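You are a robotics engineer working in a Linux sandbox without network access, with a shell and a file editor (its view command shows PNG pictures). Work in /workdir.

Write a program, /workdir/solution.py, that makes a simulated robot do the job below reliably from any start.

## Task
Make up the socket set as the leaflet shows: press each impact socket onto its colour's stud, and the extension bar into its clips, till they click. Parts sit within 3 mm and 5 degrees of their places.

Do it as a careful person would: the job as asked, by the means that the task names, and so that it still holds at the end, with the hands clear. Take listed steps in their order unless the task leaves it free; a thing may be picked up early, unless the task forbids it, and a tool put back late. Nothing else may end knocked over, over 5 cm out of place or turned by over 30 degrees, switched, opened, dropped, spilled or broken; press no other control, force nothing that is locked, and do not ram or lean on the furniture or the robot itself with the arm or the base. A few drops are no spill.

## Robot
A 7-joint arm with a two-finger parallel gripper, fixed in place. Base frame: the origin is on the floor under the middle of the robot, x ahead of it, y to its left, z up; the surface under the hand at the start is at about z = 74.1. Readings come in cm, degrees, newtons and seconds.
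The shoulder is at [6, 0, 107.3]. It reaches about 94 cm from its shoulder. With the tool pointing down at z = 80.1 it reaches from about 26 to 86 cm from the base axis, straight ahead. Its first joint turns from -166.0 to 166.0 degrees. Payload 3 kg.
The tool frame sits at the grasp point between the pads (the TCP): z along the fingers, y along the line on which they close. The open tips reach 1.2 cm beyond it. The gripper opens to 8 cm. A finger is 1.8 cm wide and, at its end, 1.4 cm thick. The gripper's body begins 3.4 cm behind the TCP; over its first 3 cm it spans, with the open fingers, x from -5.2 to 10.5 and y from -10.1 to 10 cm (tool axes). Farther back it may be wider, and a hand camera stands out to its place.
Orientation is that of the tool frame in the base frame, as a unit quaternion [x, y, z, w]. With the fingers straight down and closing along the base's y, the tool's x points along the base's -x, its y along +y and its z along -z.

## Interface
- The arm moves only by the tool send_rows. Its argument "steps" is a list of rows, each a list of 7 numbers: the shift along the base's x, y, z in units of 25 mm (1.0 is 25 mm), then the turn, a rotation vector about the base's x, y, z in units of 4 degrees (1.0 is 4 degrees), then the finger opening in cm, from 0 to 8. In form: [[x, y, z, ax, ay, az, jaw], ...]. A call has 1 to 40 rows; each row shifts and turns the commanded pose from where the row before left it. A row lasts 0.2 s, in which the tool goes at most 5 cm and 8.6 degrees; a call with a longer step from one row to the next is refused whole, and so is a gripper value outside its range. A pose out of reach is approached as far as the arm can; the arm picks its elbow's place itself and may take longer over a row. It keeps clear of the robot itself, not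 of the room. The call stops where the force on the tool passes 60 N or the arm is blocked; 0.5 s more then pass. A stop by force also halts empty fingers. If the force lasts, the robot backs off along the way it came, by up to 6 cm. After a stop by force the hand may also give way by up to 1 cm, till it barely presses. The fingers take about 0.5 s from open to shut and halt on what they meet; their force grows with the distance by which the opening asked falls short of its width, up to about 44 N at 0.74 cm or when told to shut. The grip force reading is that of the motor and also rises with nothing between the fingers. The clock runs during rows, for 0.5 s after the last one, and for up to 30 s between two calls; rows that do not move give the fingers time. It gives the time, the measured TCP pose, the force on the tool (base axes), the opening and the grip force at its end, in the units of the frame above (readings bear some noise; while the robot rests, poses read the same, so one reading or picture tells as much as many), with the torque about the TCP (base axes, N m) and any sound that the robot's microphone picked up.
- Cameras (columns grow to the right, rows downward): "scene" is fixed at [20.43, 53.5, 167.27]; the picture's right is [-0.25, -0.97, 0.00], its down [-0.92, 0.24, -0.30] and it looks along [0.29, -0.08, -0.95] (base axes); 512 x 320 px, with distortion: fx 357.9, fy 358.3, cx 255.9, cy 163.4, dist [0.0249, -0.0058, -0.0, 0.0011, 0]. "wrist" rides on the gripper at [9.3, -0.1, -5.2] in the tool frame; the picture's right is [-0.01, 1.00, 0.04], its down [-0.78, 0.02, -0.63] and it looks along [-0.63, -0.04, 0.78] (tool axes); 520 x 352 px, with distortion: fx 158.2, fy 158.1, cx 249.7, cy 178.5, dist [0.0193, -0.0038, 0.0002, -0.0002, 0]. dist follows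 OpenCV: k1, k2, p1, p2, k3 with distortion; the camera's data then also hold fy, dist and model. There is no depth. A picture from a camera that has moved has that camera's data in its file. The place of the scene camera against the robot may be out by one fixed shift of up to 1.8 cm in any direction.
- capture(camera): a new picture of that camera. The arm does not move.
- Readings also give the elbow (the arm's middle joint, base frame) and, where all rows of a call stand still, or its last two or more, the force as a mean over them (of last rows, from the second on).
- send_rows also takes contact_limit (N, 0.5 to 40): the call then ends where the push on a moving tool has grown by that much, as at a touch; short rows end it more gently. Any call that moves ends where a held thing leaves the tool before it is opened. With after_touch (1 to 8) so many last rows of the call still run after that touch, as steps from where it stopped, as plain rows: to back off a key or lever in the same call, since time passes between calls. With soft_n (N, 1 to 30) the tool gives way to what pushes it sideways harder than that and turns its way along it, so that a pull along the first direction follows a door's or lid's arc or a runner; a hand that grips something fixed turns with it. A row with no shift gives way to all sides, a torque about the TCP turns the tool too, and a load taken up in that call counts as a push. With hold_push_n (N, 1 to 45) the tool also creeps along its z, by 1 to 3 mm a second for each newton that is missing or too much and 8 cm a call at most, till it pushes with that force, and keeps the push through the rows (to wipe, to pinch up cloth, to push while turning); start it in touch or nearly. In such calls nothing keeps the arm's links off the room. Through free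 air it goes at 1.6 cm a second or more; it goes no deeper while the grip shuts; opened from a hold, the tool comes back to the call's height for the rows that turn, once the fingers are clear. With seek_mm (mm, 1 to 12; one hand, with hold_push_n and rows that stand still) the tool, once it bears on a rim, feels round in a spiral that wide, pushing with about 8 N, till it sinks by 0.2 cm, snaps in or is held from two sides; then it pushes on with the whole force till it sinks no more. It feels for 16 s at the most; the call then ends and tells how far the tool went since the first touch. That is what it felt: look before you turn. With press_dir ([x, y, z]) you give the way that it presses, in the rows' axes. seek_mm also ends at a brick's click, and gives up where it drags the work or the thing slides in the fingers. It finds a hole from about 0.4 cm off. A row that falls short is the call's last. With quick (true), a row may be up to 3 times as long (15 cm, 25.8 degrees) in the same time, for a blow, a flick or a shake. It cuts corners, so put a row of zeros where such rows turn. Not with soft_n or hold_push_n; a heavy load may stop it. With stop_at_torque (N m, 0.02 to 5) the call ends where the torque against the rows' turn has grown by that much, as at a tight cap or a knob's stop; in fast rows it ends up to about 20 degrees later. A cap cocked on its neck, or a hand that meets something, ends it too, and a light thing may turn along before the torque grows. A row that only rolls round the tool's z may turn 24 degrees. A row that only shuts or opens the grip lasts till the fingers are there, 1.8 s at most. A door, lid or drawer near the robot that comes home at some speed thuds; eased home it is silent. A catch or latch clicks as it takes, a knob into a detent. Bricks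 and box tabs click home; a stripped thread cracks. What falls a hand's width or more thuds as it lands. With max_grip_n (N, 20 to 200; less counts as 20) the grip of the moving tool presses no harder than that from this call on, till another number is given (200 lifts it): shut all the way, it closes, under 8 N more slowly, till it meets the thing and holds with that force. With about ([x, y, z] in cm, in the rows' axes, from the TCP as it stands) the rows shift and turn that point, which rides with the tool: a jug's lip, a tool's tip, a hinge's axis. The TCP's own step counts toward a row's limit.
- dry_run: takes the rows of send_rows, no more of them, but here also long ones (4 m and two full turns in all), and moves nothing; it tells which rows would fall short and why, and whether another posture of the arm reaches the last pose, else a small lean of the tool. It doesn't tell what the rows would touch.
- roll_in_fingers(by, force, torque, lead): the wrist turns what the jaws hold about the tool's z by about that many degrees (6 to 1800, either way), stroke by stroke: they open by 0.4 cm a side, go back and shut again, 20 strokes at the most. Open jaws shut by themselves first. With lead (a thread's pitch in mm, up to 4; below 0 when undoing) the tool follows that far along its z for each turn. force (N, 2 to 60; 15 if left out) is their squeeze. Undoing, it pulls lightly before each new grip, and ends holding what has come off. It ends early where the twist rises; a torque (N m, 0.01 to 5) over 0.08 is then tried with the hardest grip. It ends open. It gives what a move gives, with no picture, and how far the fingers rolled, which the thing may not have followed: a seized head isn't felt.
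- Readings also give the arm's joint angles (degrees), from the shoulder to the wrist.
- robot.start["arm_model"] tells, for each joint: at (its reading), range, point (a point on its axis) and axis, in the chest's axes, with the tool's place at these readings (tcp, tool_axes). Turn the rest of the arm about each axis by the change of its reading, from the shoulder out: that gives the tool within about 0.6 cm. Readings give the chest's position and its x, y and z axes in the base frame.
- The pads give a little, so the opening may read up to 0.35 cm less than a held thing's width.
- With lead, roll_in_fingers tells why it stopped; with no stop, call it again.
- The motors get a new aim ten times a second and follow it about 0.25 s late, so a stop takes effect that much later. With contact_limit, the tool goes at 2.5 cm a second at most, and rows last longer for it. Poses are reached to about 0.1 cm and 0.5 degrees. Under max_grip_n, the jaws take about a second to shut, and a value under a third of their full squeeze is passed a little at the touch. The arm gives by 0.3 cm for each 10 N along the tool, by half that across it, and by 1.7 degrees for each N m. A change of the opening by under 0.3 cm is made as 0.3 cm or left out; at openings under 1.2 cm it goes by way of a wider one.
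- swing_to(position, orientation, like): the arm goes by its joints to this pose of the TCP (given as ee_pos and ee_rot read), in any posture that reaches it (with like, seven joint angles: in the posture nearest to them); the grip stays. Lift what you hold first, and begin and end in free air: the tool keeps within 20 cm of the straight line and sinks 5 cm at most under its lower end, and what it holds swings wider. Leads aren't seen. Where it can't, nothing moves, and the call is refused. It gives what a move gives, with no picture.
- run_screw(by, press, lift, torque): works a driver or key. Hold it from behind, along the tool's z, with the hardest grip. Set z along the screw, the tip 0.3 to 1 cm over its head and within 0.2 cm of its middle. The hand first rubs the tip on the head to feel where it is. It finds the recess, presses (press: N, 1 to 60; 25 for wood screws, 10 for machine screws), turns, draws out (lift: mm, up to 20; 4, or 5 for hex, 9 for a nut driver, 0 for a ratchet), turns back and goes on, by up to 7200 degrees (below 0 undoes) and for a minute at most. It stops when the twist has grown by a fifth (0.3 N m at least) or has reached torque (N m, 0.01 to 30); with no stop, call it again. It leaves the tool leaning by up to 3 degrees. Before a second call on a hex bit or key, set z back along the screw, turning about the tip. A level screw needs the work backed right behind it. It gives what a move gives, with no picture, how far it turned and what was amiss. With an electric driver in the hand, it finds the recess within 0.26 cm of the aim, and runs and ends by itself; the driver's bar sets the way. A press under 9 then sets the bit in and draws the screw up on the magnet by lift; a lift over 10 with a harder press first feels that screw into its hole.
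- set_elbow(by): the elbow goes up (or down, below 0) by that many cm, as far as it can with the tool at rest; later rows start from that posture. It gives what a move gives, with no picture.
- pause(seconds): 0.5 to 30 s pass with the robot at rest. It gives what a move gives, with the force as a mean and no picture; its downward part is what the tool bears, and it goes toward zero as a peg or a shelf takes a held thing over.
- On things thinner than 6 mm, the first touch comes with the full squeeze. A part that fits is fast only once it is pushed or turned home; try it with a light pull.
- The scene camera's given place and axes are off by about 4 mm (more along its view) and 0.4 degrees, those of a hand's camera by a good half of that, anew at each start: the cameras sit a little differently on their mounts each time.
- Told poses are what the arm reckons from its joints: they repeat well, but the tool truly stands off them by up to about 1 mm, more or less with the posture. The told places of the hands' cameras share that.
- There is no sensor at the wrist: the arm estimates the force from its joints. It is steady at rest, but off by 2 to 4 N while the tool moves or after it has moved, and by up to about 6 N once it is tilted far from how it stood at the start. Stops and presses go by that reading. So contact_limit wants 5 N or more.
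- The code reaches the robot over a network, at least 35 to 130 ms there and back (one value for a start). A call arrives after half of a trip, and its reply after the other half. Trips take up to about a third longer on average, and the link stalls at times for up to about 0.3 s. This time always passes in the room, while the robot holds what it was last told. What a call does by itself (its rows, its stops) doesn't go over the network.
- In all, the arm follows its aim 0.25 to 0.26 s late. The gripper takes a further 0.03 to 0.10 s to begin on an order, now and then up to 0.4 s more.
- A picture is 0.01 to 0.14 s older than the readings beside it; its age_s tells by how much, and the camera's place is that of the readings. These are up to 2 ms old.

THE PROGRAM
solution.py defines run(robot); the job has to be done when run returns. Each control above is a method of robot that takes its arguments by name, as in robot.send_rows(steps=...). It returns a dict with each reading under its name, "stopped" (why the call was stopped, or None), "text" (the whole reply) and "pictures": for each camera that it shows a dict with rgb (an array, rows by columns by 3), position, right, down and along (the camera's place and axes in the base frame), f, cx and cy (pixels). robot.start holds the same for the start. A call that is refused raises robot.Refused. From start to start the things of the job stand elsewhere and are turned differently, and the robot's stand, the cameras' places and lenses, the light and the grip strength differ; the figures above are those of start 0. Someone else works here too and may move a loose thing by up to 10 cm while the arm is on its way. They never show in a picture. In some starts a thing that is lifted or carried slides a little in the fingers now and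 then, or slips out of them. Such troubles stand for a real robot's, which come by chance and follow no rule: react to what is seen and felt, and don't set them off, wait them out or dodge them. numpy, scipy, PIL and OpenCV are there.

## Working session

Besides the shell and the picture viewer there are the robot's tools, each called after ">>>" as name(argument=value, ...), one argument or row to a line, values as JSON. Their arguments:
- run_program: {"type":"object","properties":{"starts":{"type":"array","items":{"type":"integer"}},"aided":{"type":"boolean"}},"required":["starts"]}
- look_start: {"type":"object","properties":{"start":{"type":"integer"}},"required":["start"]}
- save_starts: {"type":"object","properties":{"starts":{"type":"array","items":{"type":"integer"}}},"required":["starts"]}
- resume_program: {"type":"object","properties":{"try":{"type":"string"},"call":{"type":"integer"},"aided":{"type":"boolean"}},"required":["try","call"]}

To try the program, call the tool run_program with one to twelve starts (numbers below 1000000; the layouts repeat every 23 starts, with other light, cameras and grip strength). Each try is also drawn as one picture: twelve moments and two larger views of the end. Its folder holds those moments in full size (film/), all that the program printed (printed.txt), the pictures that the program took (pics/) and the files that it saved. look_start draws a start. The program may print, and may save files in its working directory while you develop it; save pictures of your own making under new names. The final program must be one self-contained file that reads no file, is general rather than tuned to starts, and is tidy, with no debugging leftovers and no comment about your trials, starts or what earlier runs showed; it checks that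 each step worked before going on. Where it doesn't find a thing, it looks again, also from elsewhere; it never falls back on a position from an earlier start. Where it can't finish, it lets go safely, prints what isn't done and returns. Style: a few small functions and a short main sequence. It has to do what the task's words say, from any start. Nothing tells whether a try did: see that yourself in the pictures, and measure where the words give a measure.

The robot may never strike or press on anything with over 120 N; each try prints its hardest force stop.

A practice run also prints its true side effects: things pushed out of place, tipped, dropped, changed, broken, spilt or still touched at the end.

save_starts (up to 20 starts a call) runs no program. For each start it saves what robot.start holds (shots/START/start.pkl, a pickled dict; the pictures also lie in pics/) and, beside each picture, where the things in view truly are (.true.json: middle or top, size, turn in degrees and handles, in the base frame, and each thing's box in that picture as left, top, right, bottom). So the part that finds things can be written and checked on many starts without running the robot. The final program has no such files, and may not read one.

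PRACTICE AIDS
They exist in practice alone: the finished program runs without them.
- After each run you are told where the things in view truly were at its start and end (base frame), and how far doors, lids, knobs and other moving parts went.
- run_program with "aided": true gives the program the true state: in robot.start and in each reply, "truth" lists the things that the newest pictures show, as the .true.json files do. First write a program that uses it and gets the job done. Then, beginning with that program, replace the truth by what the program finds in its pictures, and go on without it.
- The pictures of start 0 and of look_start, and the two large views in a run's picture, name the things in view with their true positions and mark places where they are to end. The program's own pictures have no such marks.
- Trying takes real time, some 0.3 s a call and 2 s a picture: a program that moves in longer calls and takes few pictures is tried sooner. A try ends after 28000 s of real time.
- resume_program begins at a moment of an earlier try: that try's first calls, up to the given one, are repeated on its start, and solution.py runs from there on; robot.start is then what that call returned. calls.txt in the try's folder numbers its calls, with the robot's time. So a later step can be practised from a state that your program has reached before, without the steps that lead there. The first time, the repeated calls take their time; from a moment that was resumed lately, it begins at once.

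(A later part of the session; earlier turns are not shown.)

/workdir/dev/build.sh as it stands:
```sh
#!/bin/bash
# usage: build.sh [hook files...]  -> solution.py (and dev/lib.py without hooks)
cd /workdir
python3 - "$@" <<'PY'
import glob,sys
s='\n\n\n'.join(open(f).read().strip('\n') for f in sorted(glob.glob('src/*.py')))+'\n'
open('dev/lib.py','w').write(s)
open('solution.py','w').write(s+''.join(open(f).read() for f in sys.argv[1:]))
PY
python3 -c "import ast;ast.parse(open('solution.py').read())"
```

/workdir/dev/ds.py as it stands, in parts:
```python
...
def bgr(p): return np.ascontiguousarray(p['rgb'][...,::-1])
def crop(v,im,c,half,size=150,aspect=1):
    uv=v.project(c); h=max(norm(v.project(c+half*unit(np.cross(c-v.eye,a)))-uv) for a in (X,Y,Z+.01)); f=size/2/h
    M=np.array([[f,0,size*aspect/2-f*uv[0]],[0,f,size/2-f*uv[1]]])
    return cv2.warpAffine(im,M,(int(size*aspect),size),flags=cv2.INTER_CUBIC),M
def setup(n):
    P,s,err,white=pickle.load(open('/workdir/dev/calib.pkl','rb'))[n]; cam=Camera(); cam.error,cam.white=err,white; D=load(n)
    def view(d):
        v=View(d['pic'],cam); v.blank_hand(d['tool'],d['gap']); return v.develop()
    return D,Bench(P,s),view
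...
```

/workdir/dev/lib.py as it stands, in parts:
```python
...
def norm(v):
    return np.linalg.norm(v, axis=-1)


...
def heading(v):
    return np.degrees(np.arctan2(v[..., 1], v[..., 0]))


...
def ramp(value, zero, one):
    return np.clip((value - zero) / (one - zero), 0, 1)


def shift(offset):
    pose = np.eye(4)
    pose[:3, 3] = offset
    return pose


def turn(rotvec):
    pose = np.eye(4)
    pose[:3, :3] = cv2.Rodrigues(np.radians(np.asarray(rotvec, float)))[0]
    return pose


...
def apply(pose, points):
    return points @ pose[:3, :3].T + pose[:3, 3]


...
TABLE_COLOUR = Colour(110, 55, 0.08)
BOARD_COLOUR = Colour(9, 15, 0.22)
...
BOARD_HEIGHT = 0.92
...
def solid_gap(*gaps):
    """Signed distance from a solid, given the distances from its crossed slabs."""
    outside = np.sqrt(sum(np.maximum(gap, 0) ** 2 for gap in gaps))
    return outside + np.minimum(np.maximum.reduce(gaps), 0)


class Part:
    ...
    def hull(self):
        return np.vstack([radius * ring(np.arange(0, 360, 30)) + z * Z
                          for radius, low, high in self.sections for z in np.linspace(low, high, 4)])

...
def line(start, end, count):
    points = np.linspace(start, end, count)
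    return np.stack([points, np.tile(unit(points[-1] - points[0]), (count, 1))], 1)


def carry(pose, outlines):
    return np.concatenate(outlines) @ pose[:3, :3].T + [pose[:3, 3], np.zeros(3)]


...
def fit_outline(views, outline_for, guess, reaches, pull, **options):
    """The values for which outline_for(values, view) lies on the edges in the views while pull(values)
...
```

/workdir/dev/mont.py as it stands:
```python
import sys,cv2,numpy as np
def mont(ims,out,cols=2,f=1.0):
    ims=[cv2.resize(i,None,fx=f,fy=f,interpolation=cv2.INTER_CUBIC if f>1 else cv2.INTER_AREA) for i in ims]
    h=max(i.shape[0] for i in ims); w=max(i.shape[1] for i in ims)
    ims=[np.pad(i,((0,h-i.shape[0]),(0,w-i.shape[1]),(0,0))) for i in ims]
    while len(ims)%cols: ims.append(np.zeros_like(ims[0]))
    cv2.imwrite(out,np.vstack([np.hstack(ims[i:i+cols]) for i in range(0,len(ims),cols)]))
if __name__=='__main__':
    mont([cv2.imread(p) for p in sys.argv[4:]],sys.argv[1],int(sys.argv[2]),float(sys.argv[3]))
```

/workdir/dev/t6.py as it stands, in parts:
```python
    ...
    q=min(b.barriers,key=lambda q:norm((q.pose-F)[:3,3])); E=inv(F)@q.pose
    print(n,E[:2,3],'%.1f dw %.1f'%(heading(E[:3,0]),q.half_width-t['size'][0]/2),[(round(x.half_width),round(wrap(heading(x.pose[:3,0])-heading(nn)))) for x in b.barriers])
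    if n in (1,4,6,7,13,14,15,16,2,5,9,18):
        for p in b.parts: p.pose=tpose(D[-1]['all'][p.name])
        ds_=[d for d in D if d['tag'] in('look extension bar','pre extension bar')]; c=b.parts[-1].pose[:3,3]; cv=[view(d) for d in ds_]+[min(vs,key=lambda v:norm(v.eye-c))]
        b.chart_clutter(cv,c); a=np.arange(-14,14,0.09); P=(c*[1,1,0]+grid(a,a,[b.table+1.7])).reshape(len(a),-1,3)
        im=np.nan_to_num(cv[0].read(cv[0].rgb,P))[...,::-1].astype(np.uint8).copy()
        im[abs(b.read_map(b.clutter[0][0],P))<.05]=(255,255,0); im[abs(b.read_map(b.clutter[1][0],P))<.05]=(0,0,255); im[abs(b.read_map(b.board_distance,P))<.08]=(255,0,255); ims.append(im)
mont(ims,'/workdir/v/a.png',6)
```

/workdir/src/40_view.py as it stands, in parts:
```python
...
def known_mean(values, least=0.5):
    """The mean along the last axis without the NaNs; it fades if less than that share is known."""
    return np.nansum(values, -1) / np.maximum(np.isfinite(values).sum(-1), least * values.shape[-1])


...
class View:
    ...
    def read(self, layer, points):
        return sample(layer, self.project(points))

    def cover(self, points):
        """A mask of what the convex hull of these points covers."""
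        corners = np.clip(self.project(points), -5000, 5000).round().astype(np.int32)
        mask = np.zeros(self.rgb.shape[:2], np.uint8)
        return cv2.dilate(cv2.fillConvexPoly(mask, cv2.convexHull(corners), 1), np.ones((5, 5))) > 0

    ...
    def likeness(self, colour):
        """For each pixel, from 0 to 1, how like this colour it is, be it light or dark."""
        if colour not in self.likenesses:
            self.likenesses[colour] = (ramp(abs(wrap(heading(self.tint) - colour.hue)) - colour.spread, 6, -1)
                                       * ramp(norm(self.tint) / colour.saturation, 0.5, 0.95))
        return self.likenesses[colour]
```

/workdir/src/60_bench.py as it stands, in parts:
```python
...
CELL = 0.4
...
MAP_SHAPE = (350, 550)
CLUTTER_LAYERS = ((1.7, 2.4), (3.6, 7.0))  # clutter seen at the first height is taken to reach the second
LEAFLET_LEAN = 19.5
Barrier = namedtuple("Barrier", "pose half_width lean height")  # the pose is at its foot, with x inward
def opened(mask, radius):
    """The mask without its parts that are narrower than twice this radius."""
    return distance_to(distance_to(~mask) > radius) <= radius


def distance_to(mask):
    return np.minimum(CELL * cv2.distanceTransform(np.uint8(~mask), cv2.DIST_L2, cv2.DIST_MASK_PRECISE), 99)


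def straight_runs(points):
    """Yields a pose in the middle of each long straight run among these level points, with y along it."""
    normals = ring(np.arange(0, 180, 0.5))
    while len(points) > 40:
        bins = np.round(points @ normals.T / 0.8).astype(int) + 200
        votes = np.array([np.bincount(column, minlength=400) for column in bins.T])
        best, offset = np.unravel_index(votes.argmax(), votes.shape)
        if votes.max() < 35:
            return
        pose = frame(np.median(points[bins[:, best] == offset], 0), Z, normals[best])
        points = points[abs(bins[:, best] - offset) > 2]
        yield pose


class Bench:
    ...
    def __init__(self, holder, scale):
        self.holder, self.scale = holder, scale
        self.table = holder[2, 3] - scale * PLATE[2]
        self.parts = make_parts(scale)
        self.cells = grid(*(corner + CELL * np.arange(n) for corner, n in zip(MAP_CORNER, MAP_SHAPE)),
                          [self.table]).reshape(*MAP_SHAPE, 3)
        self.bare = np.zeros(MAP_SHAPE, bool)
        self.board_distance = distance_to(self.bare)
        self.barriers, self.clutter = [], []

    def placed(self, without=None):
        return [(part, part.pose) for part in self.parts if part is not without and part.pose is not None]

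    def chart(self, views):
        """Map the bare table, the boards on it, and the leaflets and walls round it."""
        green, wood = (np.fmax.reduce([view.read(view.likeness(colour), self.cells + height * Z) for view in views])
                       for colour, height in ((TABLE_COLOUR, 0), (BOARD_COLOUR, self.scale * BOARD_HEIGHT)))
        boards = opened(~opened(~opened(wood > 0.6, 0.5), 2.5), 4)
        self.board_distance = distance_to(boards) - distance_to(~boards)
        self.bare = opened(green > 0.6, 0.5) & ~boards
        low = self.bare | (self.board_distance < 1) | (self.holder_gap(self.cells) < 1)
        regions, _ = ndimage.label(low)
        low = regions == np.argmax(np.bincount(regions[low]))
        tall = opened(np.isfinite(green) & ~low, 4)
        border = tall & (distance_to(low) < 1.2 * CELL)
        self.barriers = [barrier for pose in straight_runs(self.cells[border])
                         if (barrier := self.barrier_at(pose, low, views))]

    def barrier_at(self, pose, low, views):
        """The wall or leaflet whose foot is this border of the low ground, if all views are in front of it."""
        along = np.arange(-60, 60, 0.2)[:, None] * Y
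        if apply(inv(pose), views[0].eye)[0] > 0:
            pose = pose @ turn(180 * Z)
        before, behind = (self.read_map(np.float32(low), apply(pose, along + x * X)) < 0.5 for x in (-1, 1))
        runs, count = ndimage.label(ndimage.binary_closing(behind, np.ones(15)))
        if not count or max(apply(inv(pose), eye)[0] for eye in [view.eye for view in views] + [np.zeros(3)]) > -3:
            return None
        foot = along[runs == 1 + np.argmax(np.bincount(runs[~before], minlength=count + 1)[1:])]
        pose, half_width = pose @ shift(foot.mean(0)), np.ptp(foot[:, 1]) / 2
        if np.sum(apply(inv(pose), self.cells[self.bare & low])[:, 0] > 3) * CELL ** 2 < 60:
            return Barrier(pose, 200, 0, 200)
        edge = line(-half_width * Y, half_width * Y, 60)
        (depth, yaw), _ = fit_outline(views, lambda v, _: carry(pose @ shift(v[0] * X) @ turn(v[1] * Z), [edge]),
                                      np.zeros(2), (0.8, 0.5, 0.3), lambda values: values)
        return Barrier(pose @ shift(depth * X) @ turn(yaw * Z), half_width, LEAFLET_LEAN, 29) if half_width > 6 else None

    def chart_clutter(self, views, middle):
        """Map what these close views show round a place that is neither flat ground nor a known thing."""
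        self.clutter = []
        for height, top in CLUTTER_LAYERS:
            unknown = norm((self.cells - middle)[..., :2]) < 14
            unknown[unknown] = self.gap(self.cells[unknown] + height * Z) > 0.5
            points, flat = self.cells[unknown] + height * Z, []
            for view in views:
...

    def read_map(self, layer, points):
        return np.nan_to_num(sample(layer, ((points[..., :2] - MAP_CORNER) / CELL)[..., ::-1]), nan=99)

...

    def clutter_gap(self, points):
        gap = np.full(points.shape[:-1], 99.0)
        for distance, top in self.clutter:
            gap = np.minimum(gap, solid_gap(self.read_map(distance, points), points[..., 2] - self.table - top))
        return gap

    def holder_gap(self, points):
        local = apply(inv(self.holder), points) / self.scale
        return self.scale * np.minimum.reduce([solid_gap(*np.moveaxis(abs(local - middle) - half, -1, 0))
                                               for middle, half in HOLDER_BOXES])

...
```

View /workdir/v/a.png

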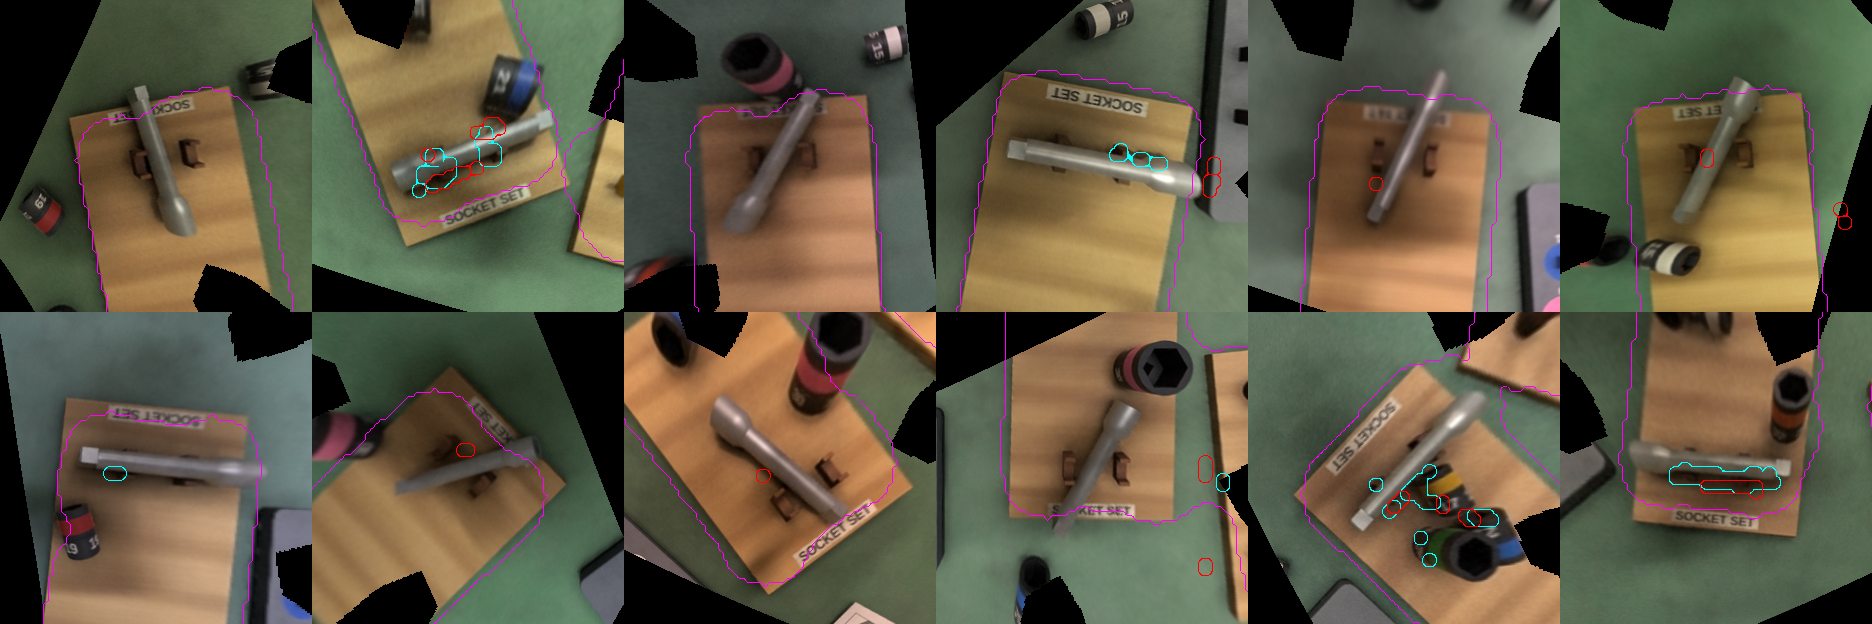

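```bash
cd /workdir/dev; rm -f ../v/a.png; python3 - <<'EOF'
from ds import *
ims=[];im2=[]
for n in (1,4,6,7,13,15,2,18):
    D,b,view=setup(n); d=[d for d in D if d['tag']=='look extension bar'][0]; v=view(d); c=np.array(d['all']['extension bar']['centre'])
    h=heading(v.tint); w=(v.likeness(BOARD_COLOUR)>0.7); h0=np.median(h[w]); print(n,h0,np.median(norm(v.tint)[w]),np.percentile(h[w],(2,10,90,98)))
    ims.append(crop(v,bgr(d['pic']),c,7,230)[0]); im2.append(crop(v,cv2.applyColorMap(np.uint8(np.nan_to_num(np.clip(128+(h-h0)*8,0,255))),cv2.COLORMAP_JET),c,7,230)[0])
mont(ims+im2,'/workdir/v/a.png',8)
EOF
```

```text
1 6.1445436 0.4128275 [ 0.45  3.84  8.46 16.9 ]
4 6.456149 0.39099354 [ 1.83  4.3   8.14 10.86]
6 8.087787 0.44152087 [ 4.83  6.63  9.41 16.36]
7 14.726726 0.48161042 [ 7.89 12.66 15.91 16.59]
13 8.727806 0.43808612 [ 2.3   6.6  11.07 16.5 ]
15 5.3612423 0.36961058 [-3.44  1.9   7.36 14.79]
2 10.262268 0.40571123 [ 5.01  7.64 13.9  18.95]
18 4.2995615 0.315723 [-3.72  0.51  7.07 14.97]
```

View /workdir/v/a.png

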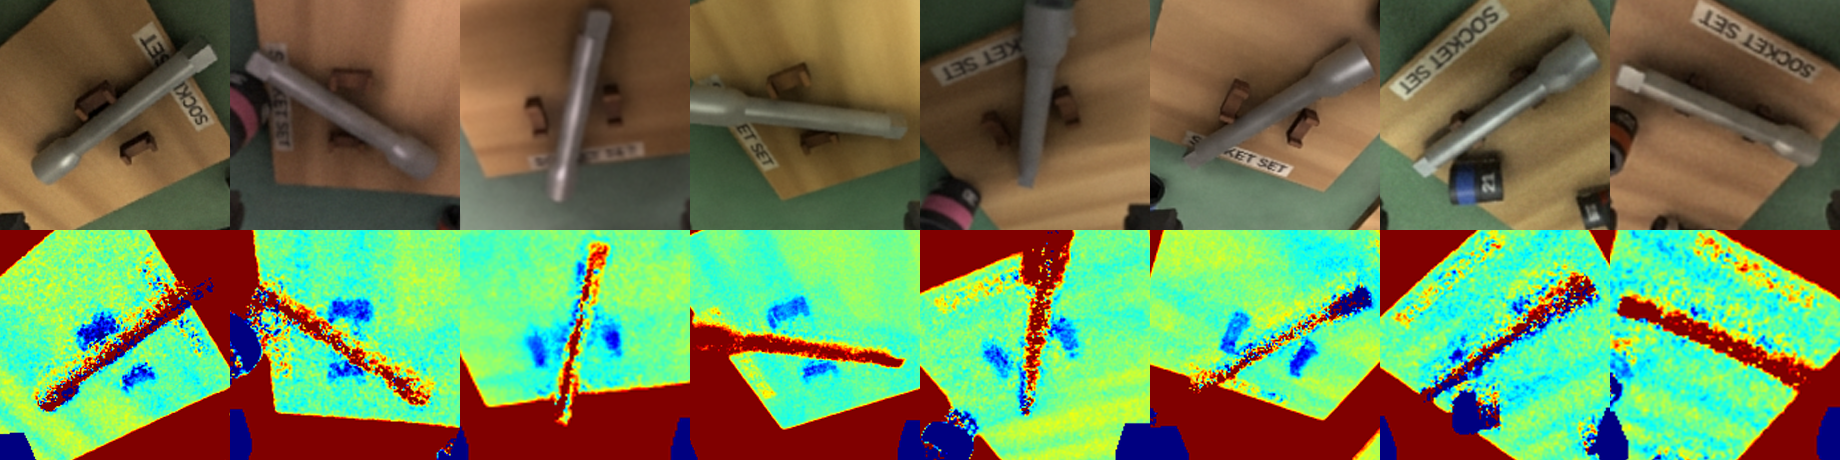

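```bash
cd /workdir && python3 - <<'EOF'
s=open('/workdir/src/60_bench.py').read()
a=s.index("    def chart(self"); b=s.index("    def read_map")
s=s[:a]+'''    def chart(self, views):
        """Map the bare table, the boards on it, and the leaflets and walls round it."""
        green, wood = (np.fmax.reduce([view.read(view.likeness(colour), self.cells + height * Z) for view in views])
                       for colour, height in ((TABLE_COLOUR, 0), (BOARD_COLOUR, self.scale * BOARD_HEIGHT)))
        boards = sorted((rectangle_round(patch) for patch in patches(opened(wood > 0.6, 1.0), 80)),
                        key=lambda board: norm(self.cells[board] - self.holder[:3, 3]).min())
        wooden, foreign = (np.any(some + [np.zeros(MAP_SHAPE, bool)], 0) for some in (boards, boards[2:]))
        self.board_distance, self.foreign_distance = signed_distance(wooden), signed_distance(foreign)
        self.bare = np.any(patches(opened(green > 0.6, 0.5), 60), 0) & ~wooden
        low = self.bare | (self.board_distance < 0.7) | (self.holder_gap(self.cells) < 0.7)
        border = opened(np.isfinite(green) & ~low, 3) & (distance_to(low) < 1.2 * CELL)
        eyes = np.array([view.eye for view in views] + [np.zeros(3)])
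        self.barriers = []
        for run, flip in product(straight_runs(self.cells[border]), (0, 180)):
            if apply(inv(run @ turn(flip * Z)), eyes)[:, 0].max() < -3:
                self.barriers += self.barriers_along(run @ turn(flip * Z), np.isfinite(green) & ~low, views)

    def barriers_along(self, pose, tall, views):
        """Yields the wall, or the leaflets, whose foot is on this pose's y axis."""
        if np.sum(apply(inv(pose), self.cells[self.bare])[:, 0] > 3) * CELL ** 2 < 60:
            yield Barrier(pose, 200, 0, 200)
            return
        along = np.arange(-100, 100, 0.2)[:, None] * Y
        runs, count = ndimage.label(ndimage.binary_closing(
            self.read_map(np.float32(tall), apply(pose, along + 1.2 * X)) > 0.5, np.ones(12)))
        for foot in (along[runs == run + 1] for run in range(count)):
            if np.ptp(foot[:, 1]) > 15:
                middle, edge = pose @ shift(foot.mean(0)), [line(foot[0] - foot.mean(0), foot[-1] - foot.mean(0), 60)]
                (depth, yaw), _ = fit_outline(views, lambda v, _: carry(middle @ shift(v[0] * X) @ turn(v[1] * Z), edge),
                                              np.zeros(2), (0.8, 0.5, 0.3), lambda values: values)
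                yield Barrier(middle @ shift((depth - 0.35) * X) @ turn(yaw * Z), np.ptp(foot[:, 1]) / 2, LEAFLET_LEAN, 29)

    def chart_rests(self, views, middle):
        """Map the bar's rests round a place from these close views; they are of a redder wood than the boards."""
        near = (norm((self.cells - middle)[..., :2]) < 12) & (self.board_distance < -1)
        redder = []
        for view in views:
            hue, wood = heading(cv2.blur(view.tint, (3, 3))), view.likeness(BOARD_COLOUR) > 0.7
            usual = np.median(heading(view.tint)[wood]) if wood.any() else BOARD_COLOUR.hue
            layer = np.float32(ramp(abs(usual - 16 - hue), 13, 10) * ramp(norm(view.tint), 0.1, 0.2))
            for part, pose in self.placed():
                layer[view.cover(apply(pose, part.hull()))] = np.nan
            redder.append(view.read(layer, self.cells[near] + 1.5 * Z))
        near[near] = known_mean(np.transpose(redder), 0.1) > 0.5
        self.rest_distance = signed_distance(ndimage.binary_opening(near, np.ones((2, 2)))) - 0.2

'''+s[b:]
a=s.index("    def clutter_gap"); b=s.index("    def holder_gap")
s=s[:a]+'''    def clutter_gap(self, points):
        """Distance from things that are only roughly known: the bar's rests, and all on another kit's boards."""
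        return np.minimum(*(solid_gap(self.read_map(distance, points), points[..., 2] - self.table - height)
                            for distance, height in ((self.rest_distance, 2.5), (self.foreign_distance, 7.5))))

'''+s[b:]
s=s.replace("CLUTTER_LAYERS = ((1.7, 2.4), (3.6, 7.0))  # clutter seen at the first height is taken to reach the second\n","")
s=s.replace('''        self.board_distance = distance_to(self.bare)
        self.barriers, self.clutter = [], []
''','''        self.board_distance = self.foreign_distance = self.rest_distance = distance_to(self.bare)
        self.barriers = []
''')
s=s.replace('''def straight_runs''','''def signed_distance(mask):
    return np.where(mask, CELL / 2 - distance_to(~mask), distance_to(mask) - CELL / 2)


def patches(mask, least_area):
    labels, count = ndimage.label(mask)
    return [labels == i + 1 for i in np.nonzero(np.bincount(labels[mask])[1:] * CELL ** 2 > least_area)[0]]


def rectangle_round(mask):
    corners = cv2.boxPoints(cv2.minAreaRect(cv2.findNonZero(np.uint8(mask))))
    return cv2.fillConvexPoly(np.zeros(mask.shape, np.uint8), np.int32(np.round(corners)), 1) > 0


def straight_runs''')
open('/workdir/src/60_bench.py','w').write(s)
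s=open('/workdir/dev/t6.py').read().replace("chart_clutter","chart_rests").replace("+[min(vs,key=lambda v:norm(v.eye-c))]","").replace("b.clutter[0][0]","b.rest_distance").replace("b.clutter[1][0],P))<.05","b.foreign_distance,P))<.3").replace("b.table+1.7","b.table+1.0")
s=s.replace("    print(n,E[:2,3],","    print(n,E[:2,3].round(1),")
open('/workdir/dev/t6.py','w').write(s)
EOF
dev/build.sh; cd dev; rm -f ../v/a.png; python3 t6.py
```

```text
0 [ 0.3 -0.2] -0.0 dw 0.1 [(200, -91), (24, 0), (22, 0), (21, 0), (200, 0)]
1 [ 0.1 -0.3] -0.5 dw 0.2 [(200, -91), (13, -1), (22, -1), (17, 0), (200, 0)]
2 [0.2 0. ] 0.2 dw 0.5 [(200, -90), (14, 0), (23, 0), (25, 1), (200, 0)]
3 [ 0.  -0.4] 0.0 dw 0.2 [(200, -90), (200, 0), (22, 0), (24, 0), (22, 0), (55, 90), (9, 89)]
4 [0.1 0. ] -0.6 dw 0.4 [(200, -92), (10, 0), (23, -1), (13, 0), (200, -1), (32, 86), (9, 90), (13, 86)]
5 [ 0.2 -0.5] 0.1 dw 0.4 [(200, -90), (200, 0), (9, 1), (20, 0), (15, 0), (11, 1)]
6 [ 0.1 -0.1] 0.6 dw 0.1 [(200, -88), (200, 2), (21, 1), (51, 2)]
7 [-0.1 -0.3] -0.2 dw -0.2 [(200, -90), (13, 2), (20, 0), (10, 1), (13, 1), (200, 0)]
8 [ 0.1 -0.5] 0.1 dw 0.2 [(200, -92), (17, -1), (21, 0), (18, -1), (200, -2), (54, 88)]
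9 [0.1 0.2] 0.4 dw 0.2 [(200, -90), (17, 2), (22, 0), (21, 1), (200, 1), (55, 91), (13, 91)]
10 [-0.2 -0.5] -0.3 dw 0.4 [(200, -90), (200, 0), (20, 2), (20, 0), (24, 0)]
11 [-0.   0.2] 0.5 dw -0.0 [(200, -91), (20, 1), (18, -1), (19, 0), (200, -2)]
12 [ 0.2 -0.4] -0.2 dw 0.5 [(200, -89), (12, 0), (22, 0), (21, 0), (200, 2)]
13 [ 0.  -0.3] -0.4 dw 0.2 [(200, -90), (200, -1), (12, 0), (23, 0), (27, 0)]
14 [ 0. -0.] -0.1 dw 0.5 [(200, -91), (21, 0), (21, 0), (23, 0), (200, 0)]
15 [-0.1 -0.3] 0.3 dw 0.3 [(200, -90), (18, 0), (21, 0), (20, 1), (200, 0)]
16 [ 0.2 -0.2] 0.3 dw 0.2 [(200, -90), (25, 0), (21, 0), (20, 0), (200, 0)]
17 [ 0.1 -0.3] 0.3 dw 0.2 [(200, -82), (12, 0), (21, 0), (22, -1), (200, 9)]
18 [0.  0.3] -0.5 dw 0.3 [(14, 0), (22, -1), (31, -1), (200, -92), (200, -1), (43, 86), (10, 89), (8, 84)]
19 [ 0.2 -0. ] -0.2 dw 0.2 [(200, -91), (200, 0), (18, 1), (20, 0), (26, 0)]
20 [0.1 0.4] 0.4 dw 0.4 [(200, -96), (200, -6), (200, 174), (17, 0), (20, 0), (13, 0), (43, 81), (9, 83), (15, 82)]
21 [-0.1  0.1] -0.4 dw 0.3 [(200, -91), (15, 0), (23, 0), (11, 0), (200, -1)]
22 [ 0.2 -0.2] -0.4 dw 0.2 [(200, -92), (24, -1), (21, 0), (15, 1), (200, -2)]
```

View /workdir/v/a.png

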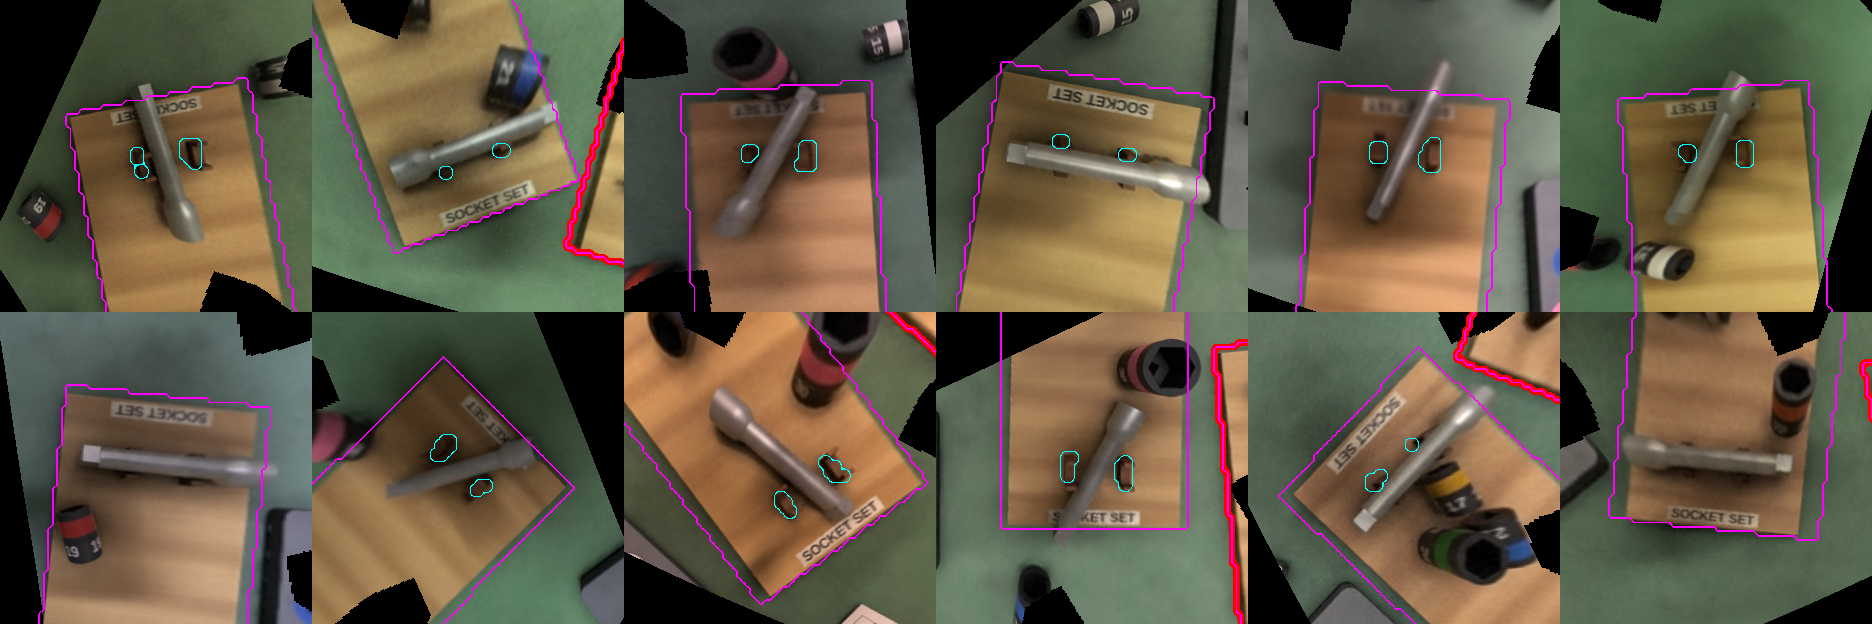

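```bash
cd /workdir && ls -la . src dev && wc -l src/*
```

```text
.:
total 104
drwxr-xr-x  9 agent agent  4096 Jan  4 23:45 .
drwxr-xr-x 22 root  root   4096 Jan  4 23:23 ..
drwxr-xr-x  2 agent agent  4096 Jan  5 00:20 dev
drwxr-xr-x  2 agent agent  4096 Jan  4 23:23 pics
drwxr-xr-x 33 agent agent  4096 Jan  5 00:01 runs
drwxr-xr-x 42 agent agent  4096 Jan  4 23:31 shots
-rw-r--r--  1 agent agent 58594 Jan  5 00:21 solution.py
drwxr-xr-x  2 agent agent  4096 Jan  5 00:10 src
drwxr-xr-x  3 agent agent  4096 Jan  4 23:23 start0
drwxr-xr-x  2 agent agent  4096 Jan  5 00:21 v

dev:
total 344
drwxr-xr-x 2 agent agent   4096 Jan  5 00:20 .
drwxr-xr-x 9 agent agent   4096 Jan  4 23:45 ..
-rw-r--r-- 1 agent agent  56109 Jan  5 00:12 bands.pkl
-rw-r--r-- 1 agent agent   1267 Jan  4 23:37 base.py
-rwxr-xr-x 1 agent agent    407 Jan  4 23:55 build.sh
-rw-r--r-- 1 agent agent   7527 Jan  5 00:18 calib.pkl
-rw-r--r-- 1 agent agent   1037 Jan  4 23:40 cam.py
-rw-r--r-- 1 agent agent   3818 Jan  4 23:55 collect.py
-rw-r--r-- 1 agent agent   2167 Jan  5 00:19 ds.py
-rw-r--r-- 1 agent agent    769 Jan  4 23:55 fake.py
-rw-r--r-- 1 agent agent 148258 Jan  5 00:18 fits.pkl
-rw-r--r-- 1 agent agent  58594 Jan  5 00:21 lib.py
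-rw-r--r-- 1 agent agent    581 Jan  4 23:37 mont.py
-rw-r--r-- 1 agent agent    974 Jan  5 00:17 t1.py
-rw-r--r-- 1 agent agent    789 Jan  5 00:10 t2.py
-rw-r--r-- 1 agent agent    891 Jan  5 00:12 t3.py
-rw-r--r-- 1 agent agent   1210 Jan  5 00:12 t4.py
-rw-r--r-- 1 agent agent   1904 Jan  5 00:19 t5.py
-rw-r--r-- 1 agent agent   1307 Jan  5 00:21 t6.py
-rw-r--r-- 1 agent agent   2877 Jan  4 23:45 t_holder.py
-rw-r--r-- 1 agent agent   3716 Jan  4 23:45 t_meas.py
-rw-r--r-- 1 agent agent    348 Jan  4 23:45 x28.pkl

src:
total 88
drwxr-xr-x 2 agent agent  4096 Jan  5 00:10 .
drwxr-xr-x 9 agent agent  4096 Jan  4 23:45 ..
-rw-r--r-- 1 agent agent   378 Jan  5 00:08 00_head.py
-rw-r--r-- 1 agent agent  1756 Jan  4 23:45 10_geometry.py
-rw-r--r-- 1 agent agent  3828 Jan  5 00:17 20_kit.py
-rw-r--r-- 1 agent agent  6912 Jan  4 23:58 30_arm.py
-rw-r--r-- 1 agent agent  5047 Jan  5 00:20 40_view.py
-rw-r--r-- 1 agent agent  6270 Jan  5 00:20 50_edges.py
-rw-r--r-- 1 agent agent  5532 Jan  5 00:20 52_holder.py
-rw-r--r-- 1 agent agent 10300 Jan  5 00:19 54_parts.py
-rw-r--r-- 1 agent agent  8589 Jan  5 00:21 60_bench.py
-rw-r--r-- 1 agent agent  9964 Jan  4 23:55 70_plan.py
   13 src/00_head.py
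   73 src/10_geometry.py
   74 src/20_kit.py
  129 src/30_arm.py
  108 src/40_view.py
  108 src/50_edges.py
  100 src/52_holder.py
  161 src/54_parts.py
  154 src/60_bench.py
  192 src/70_plan.py
 1112 total
```

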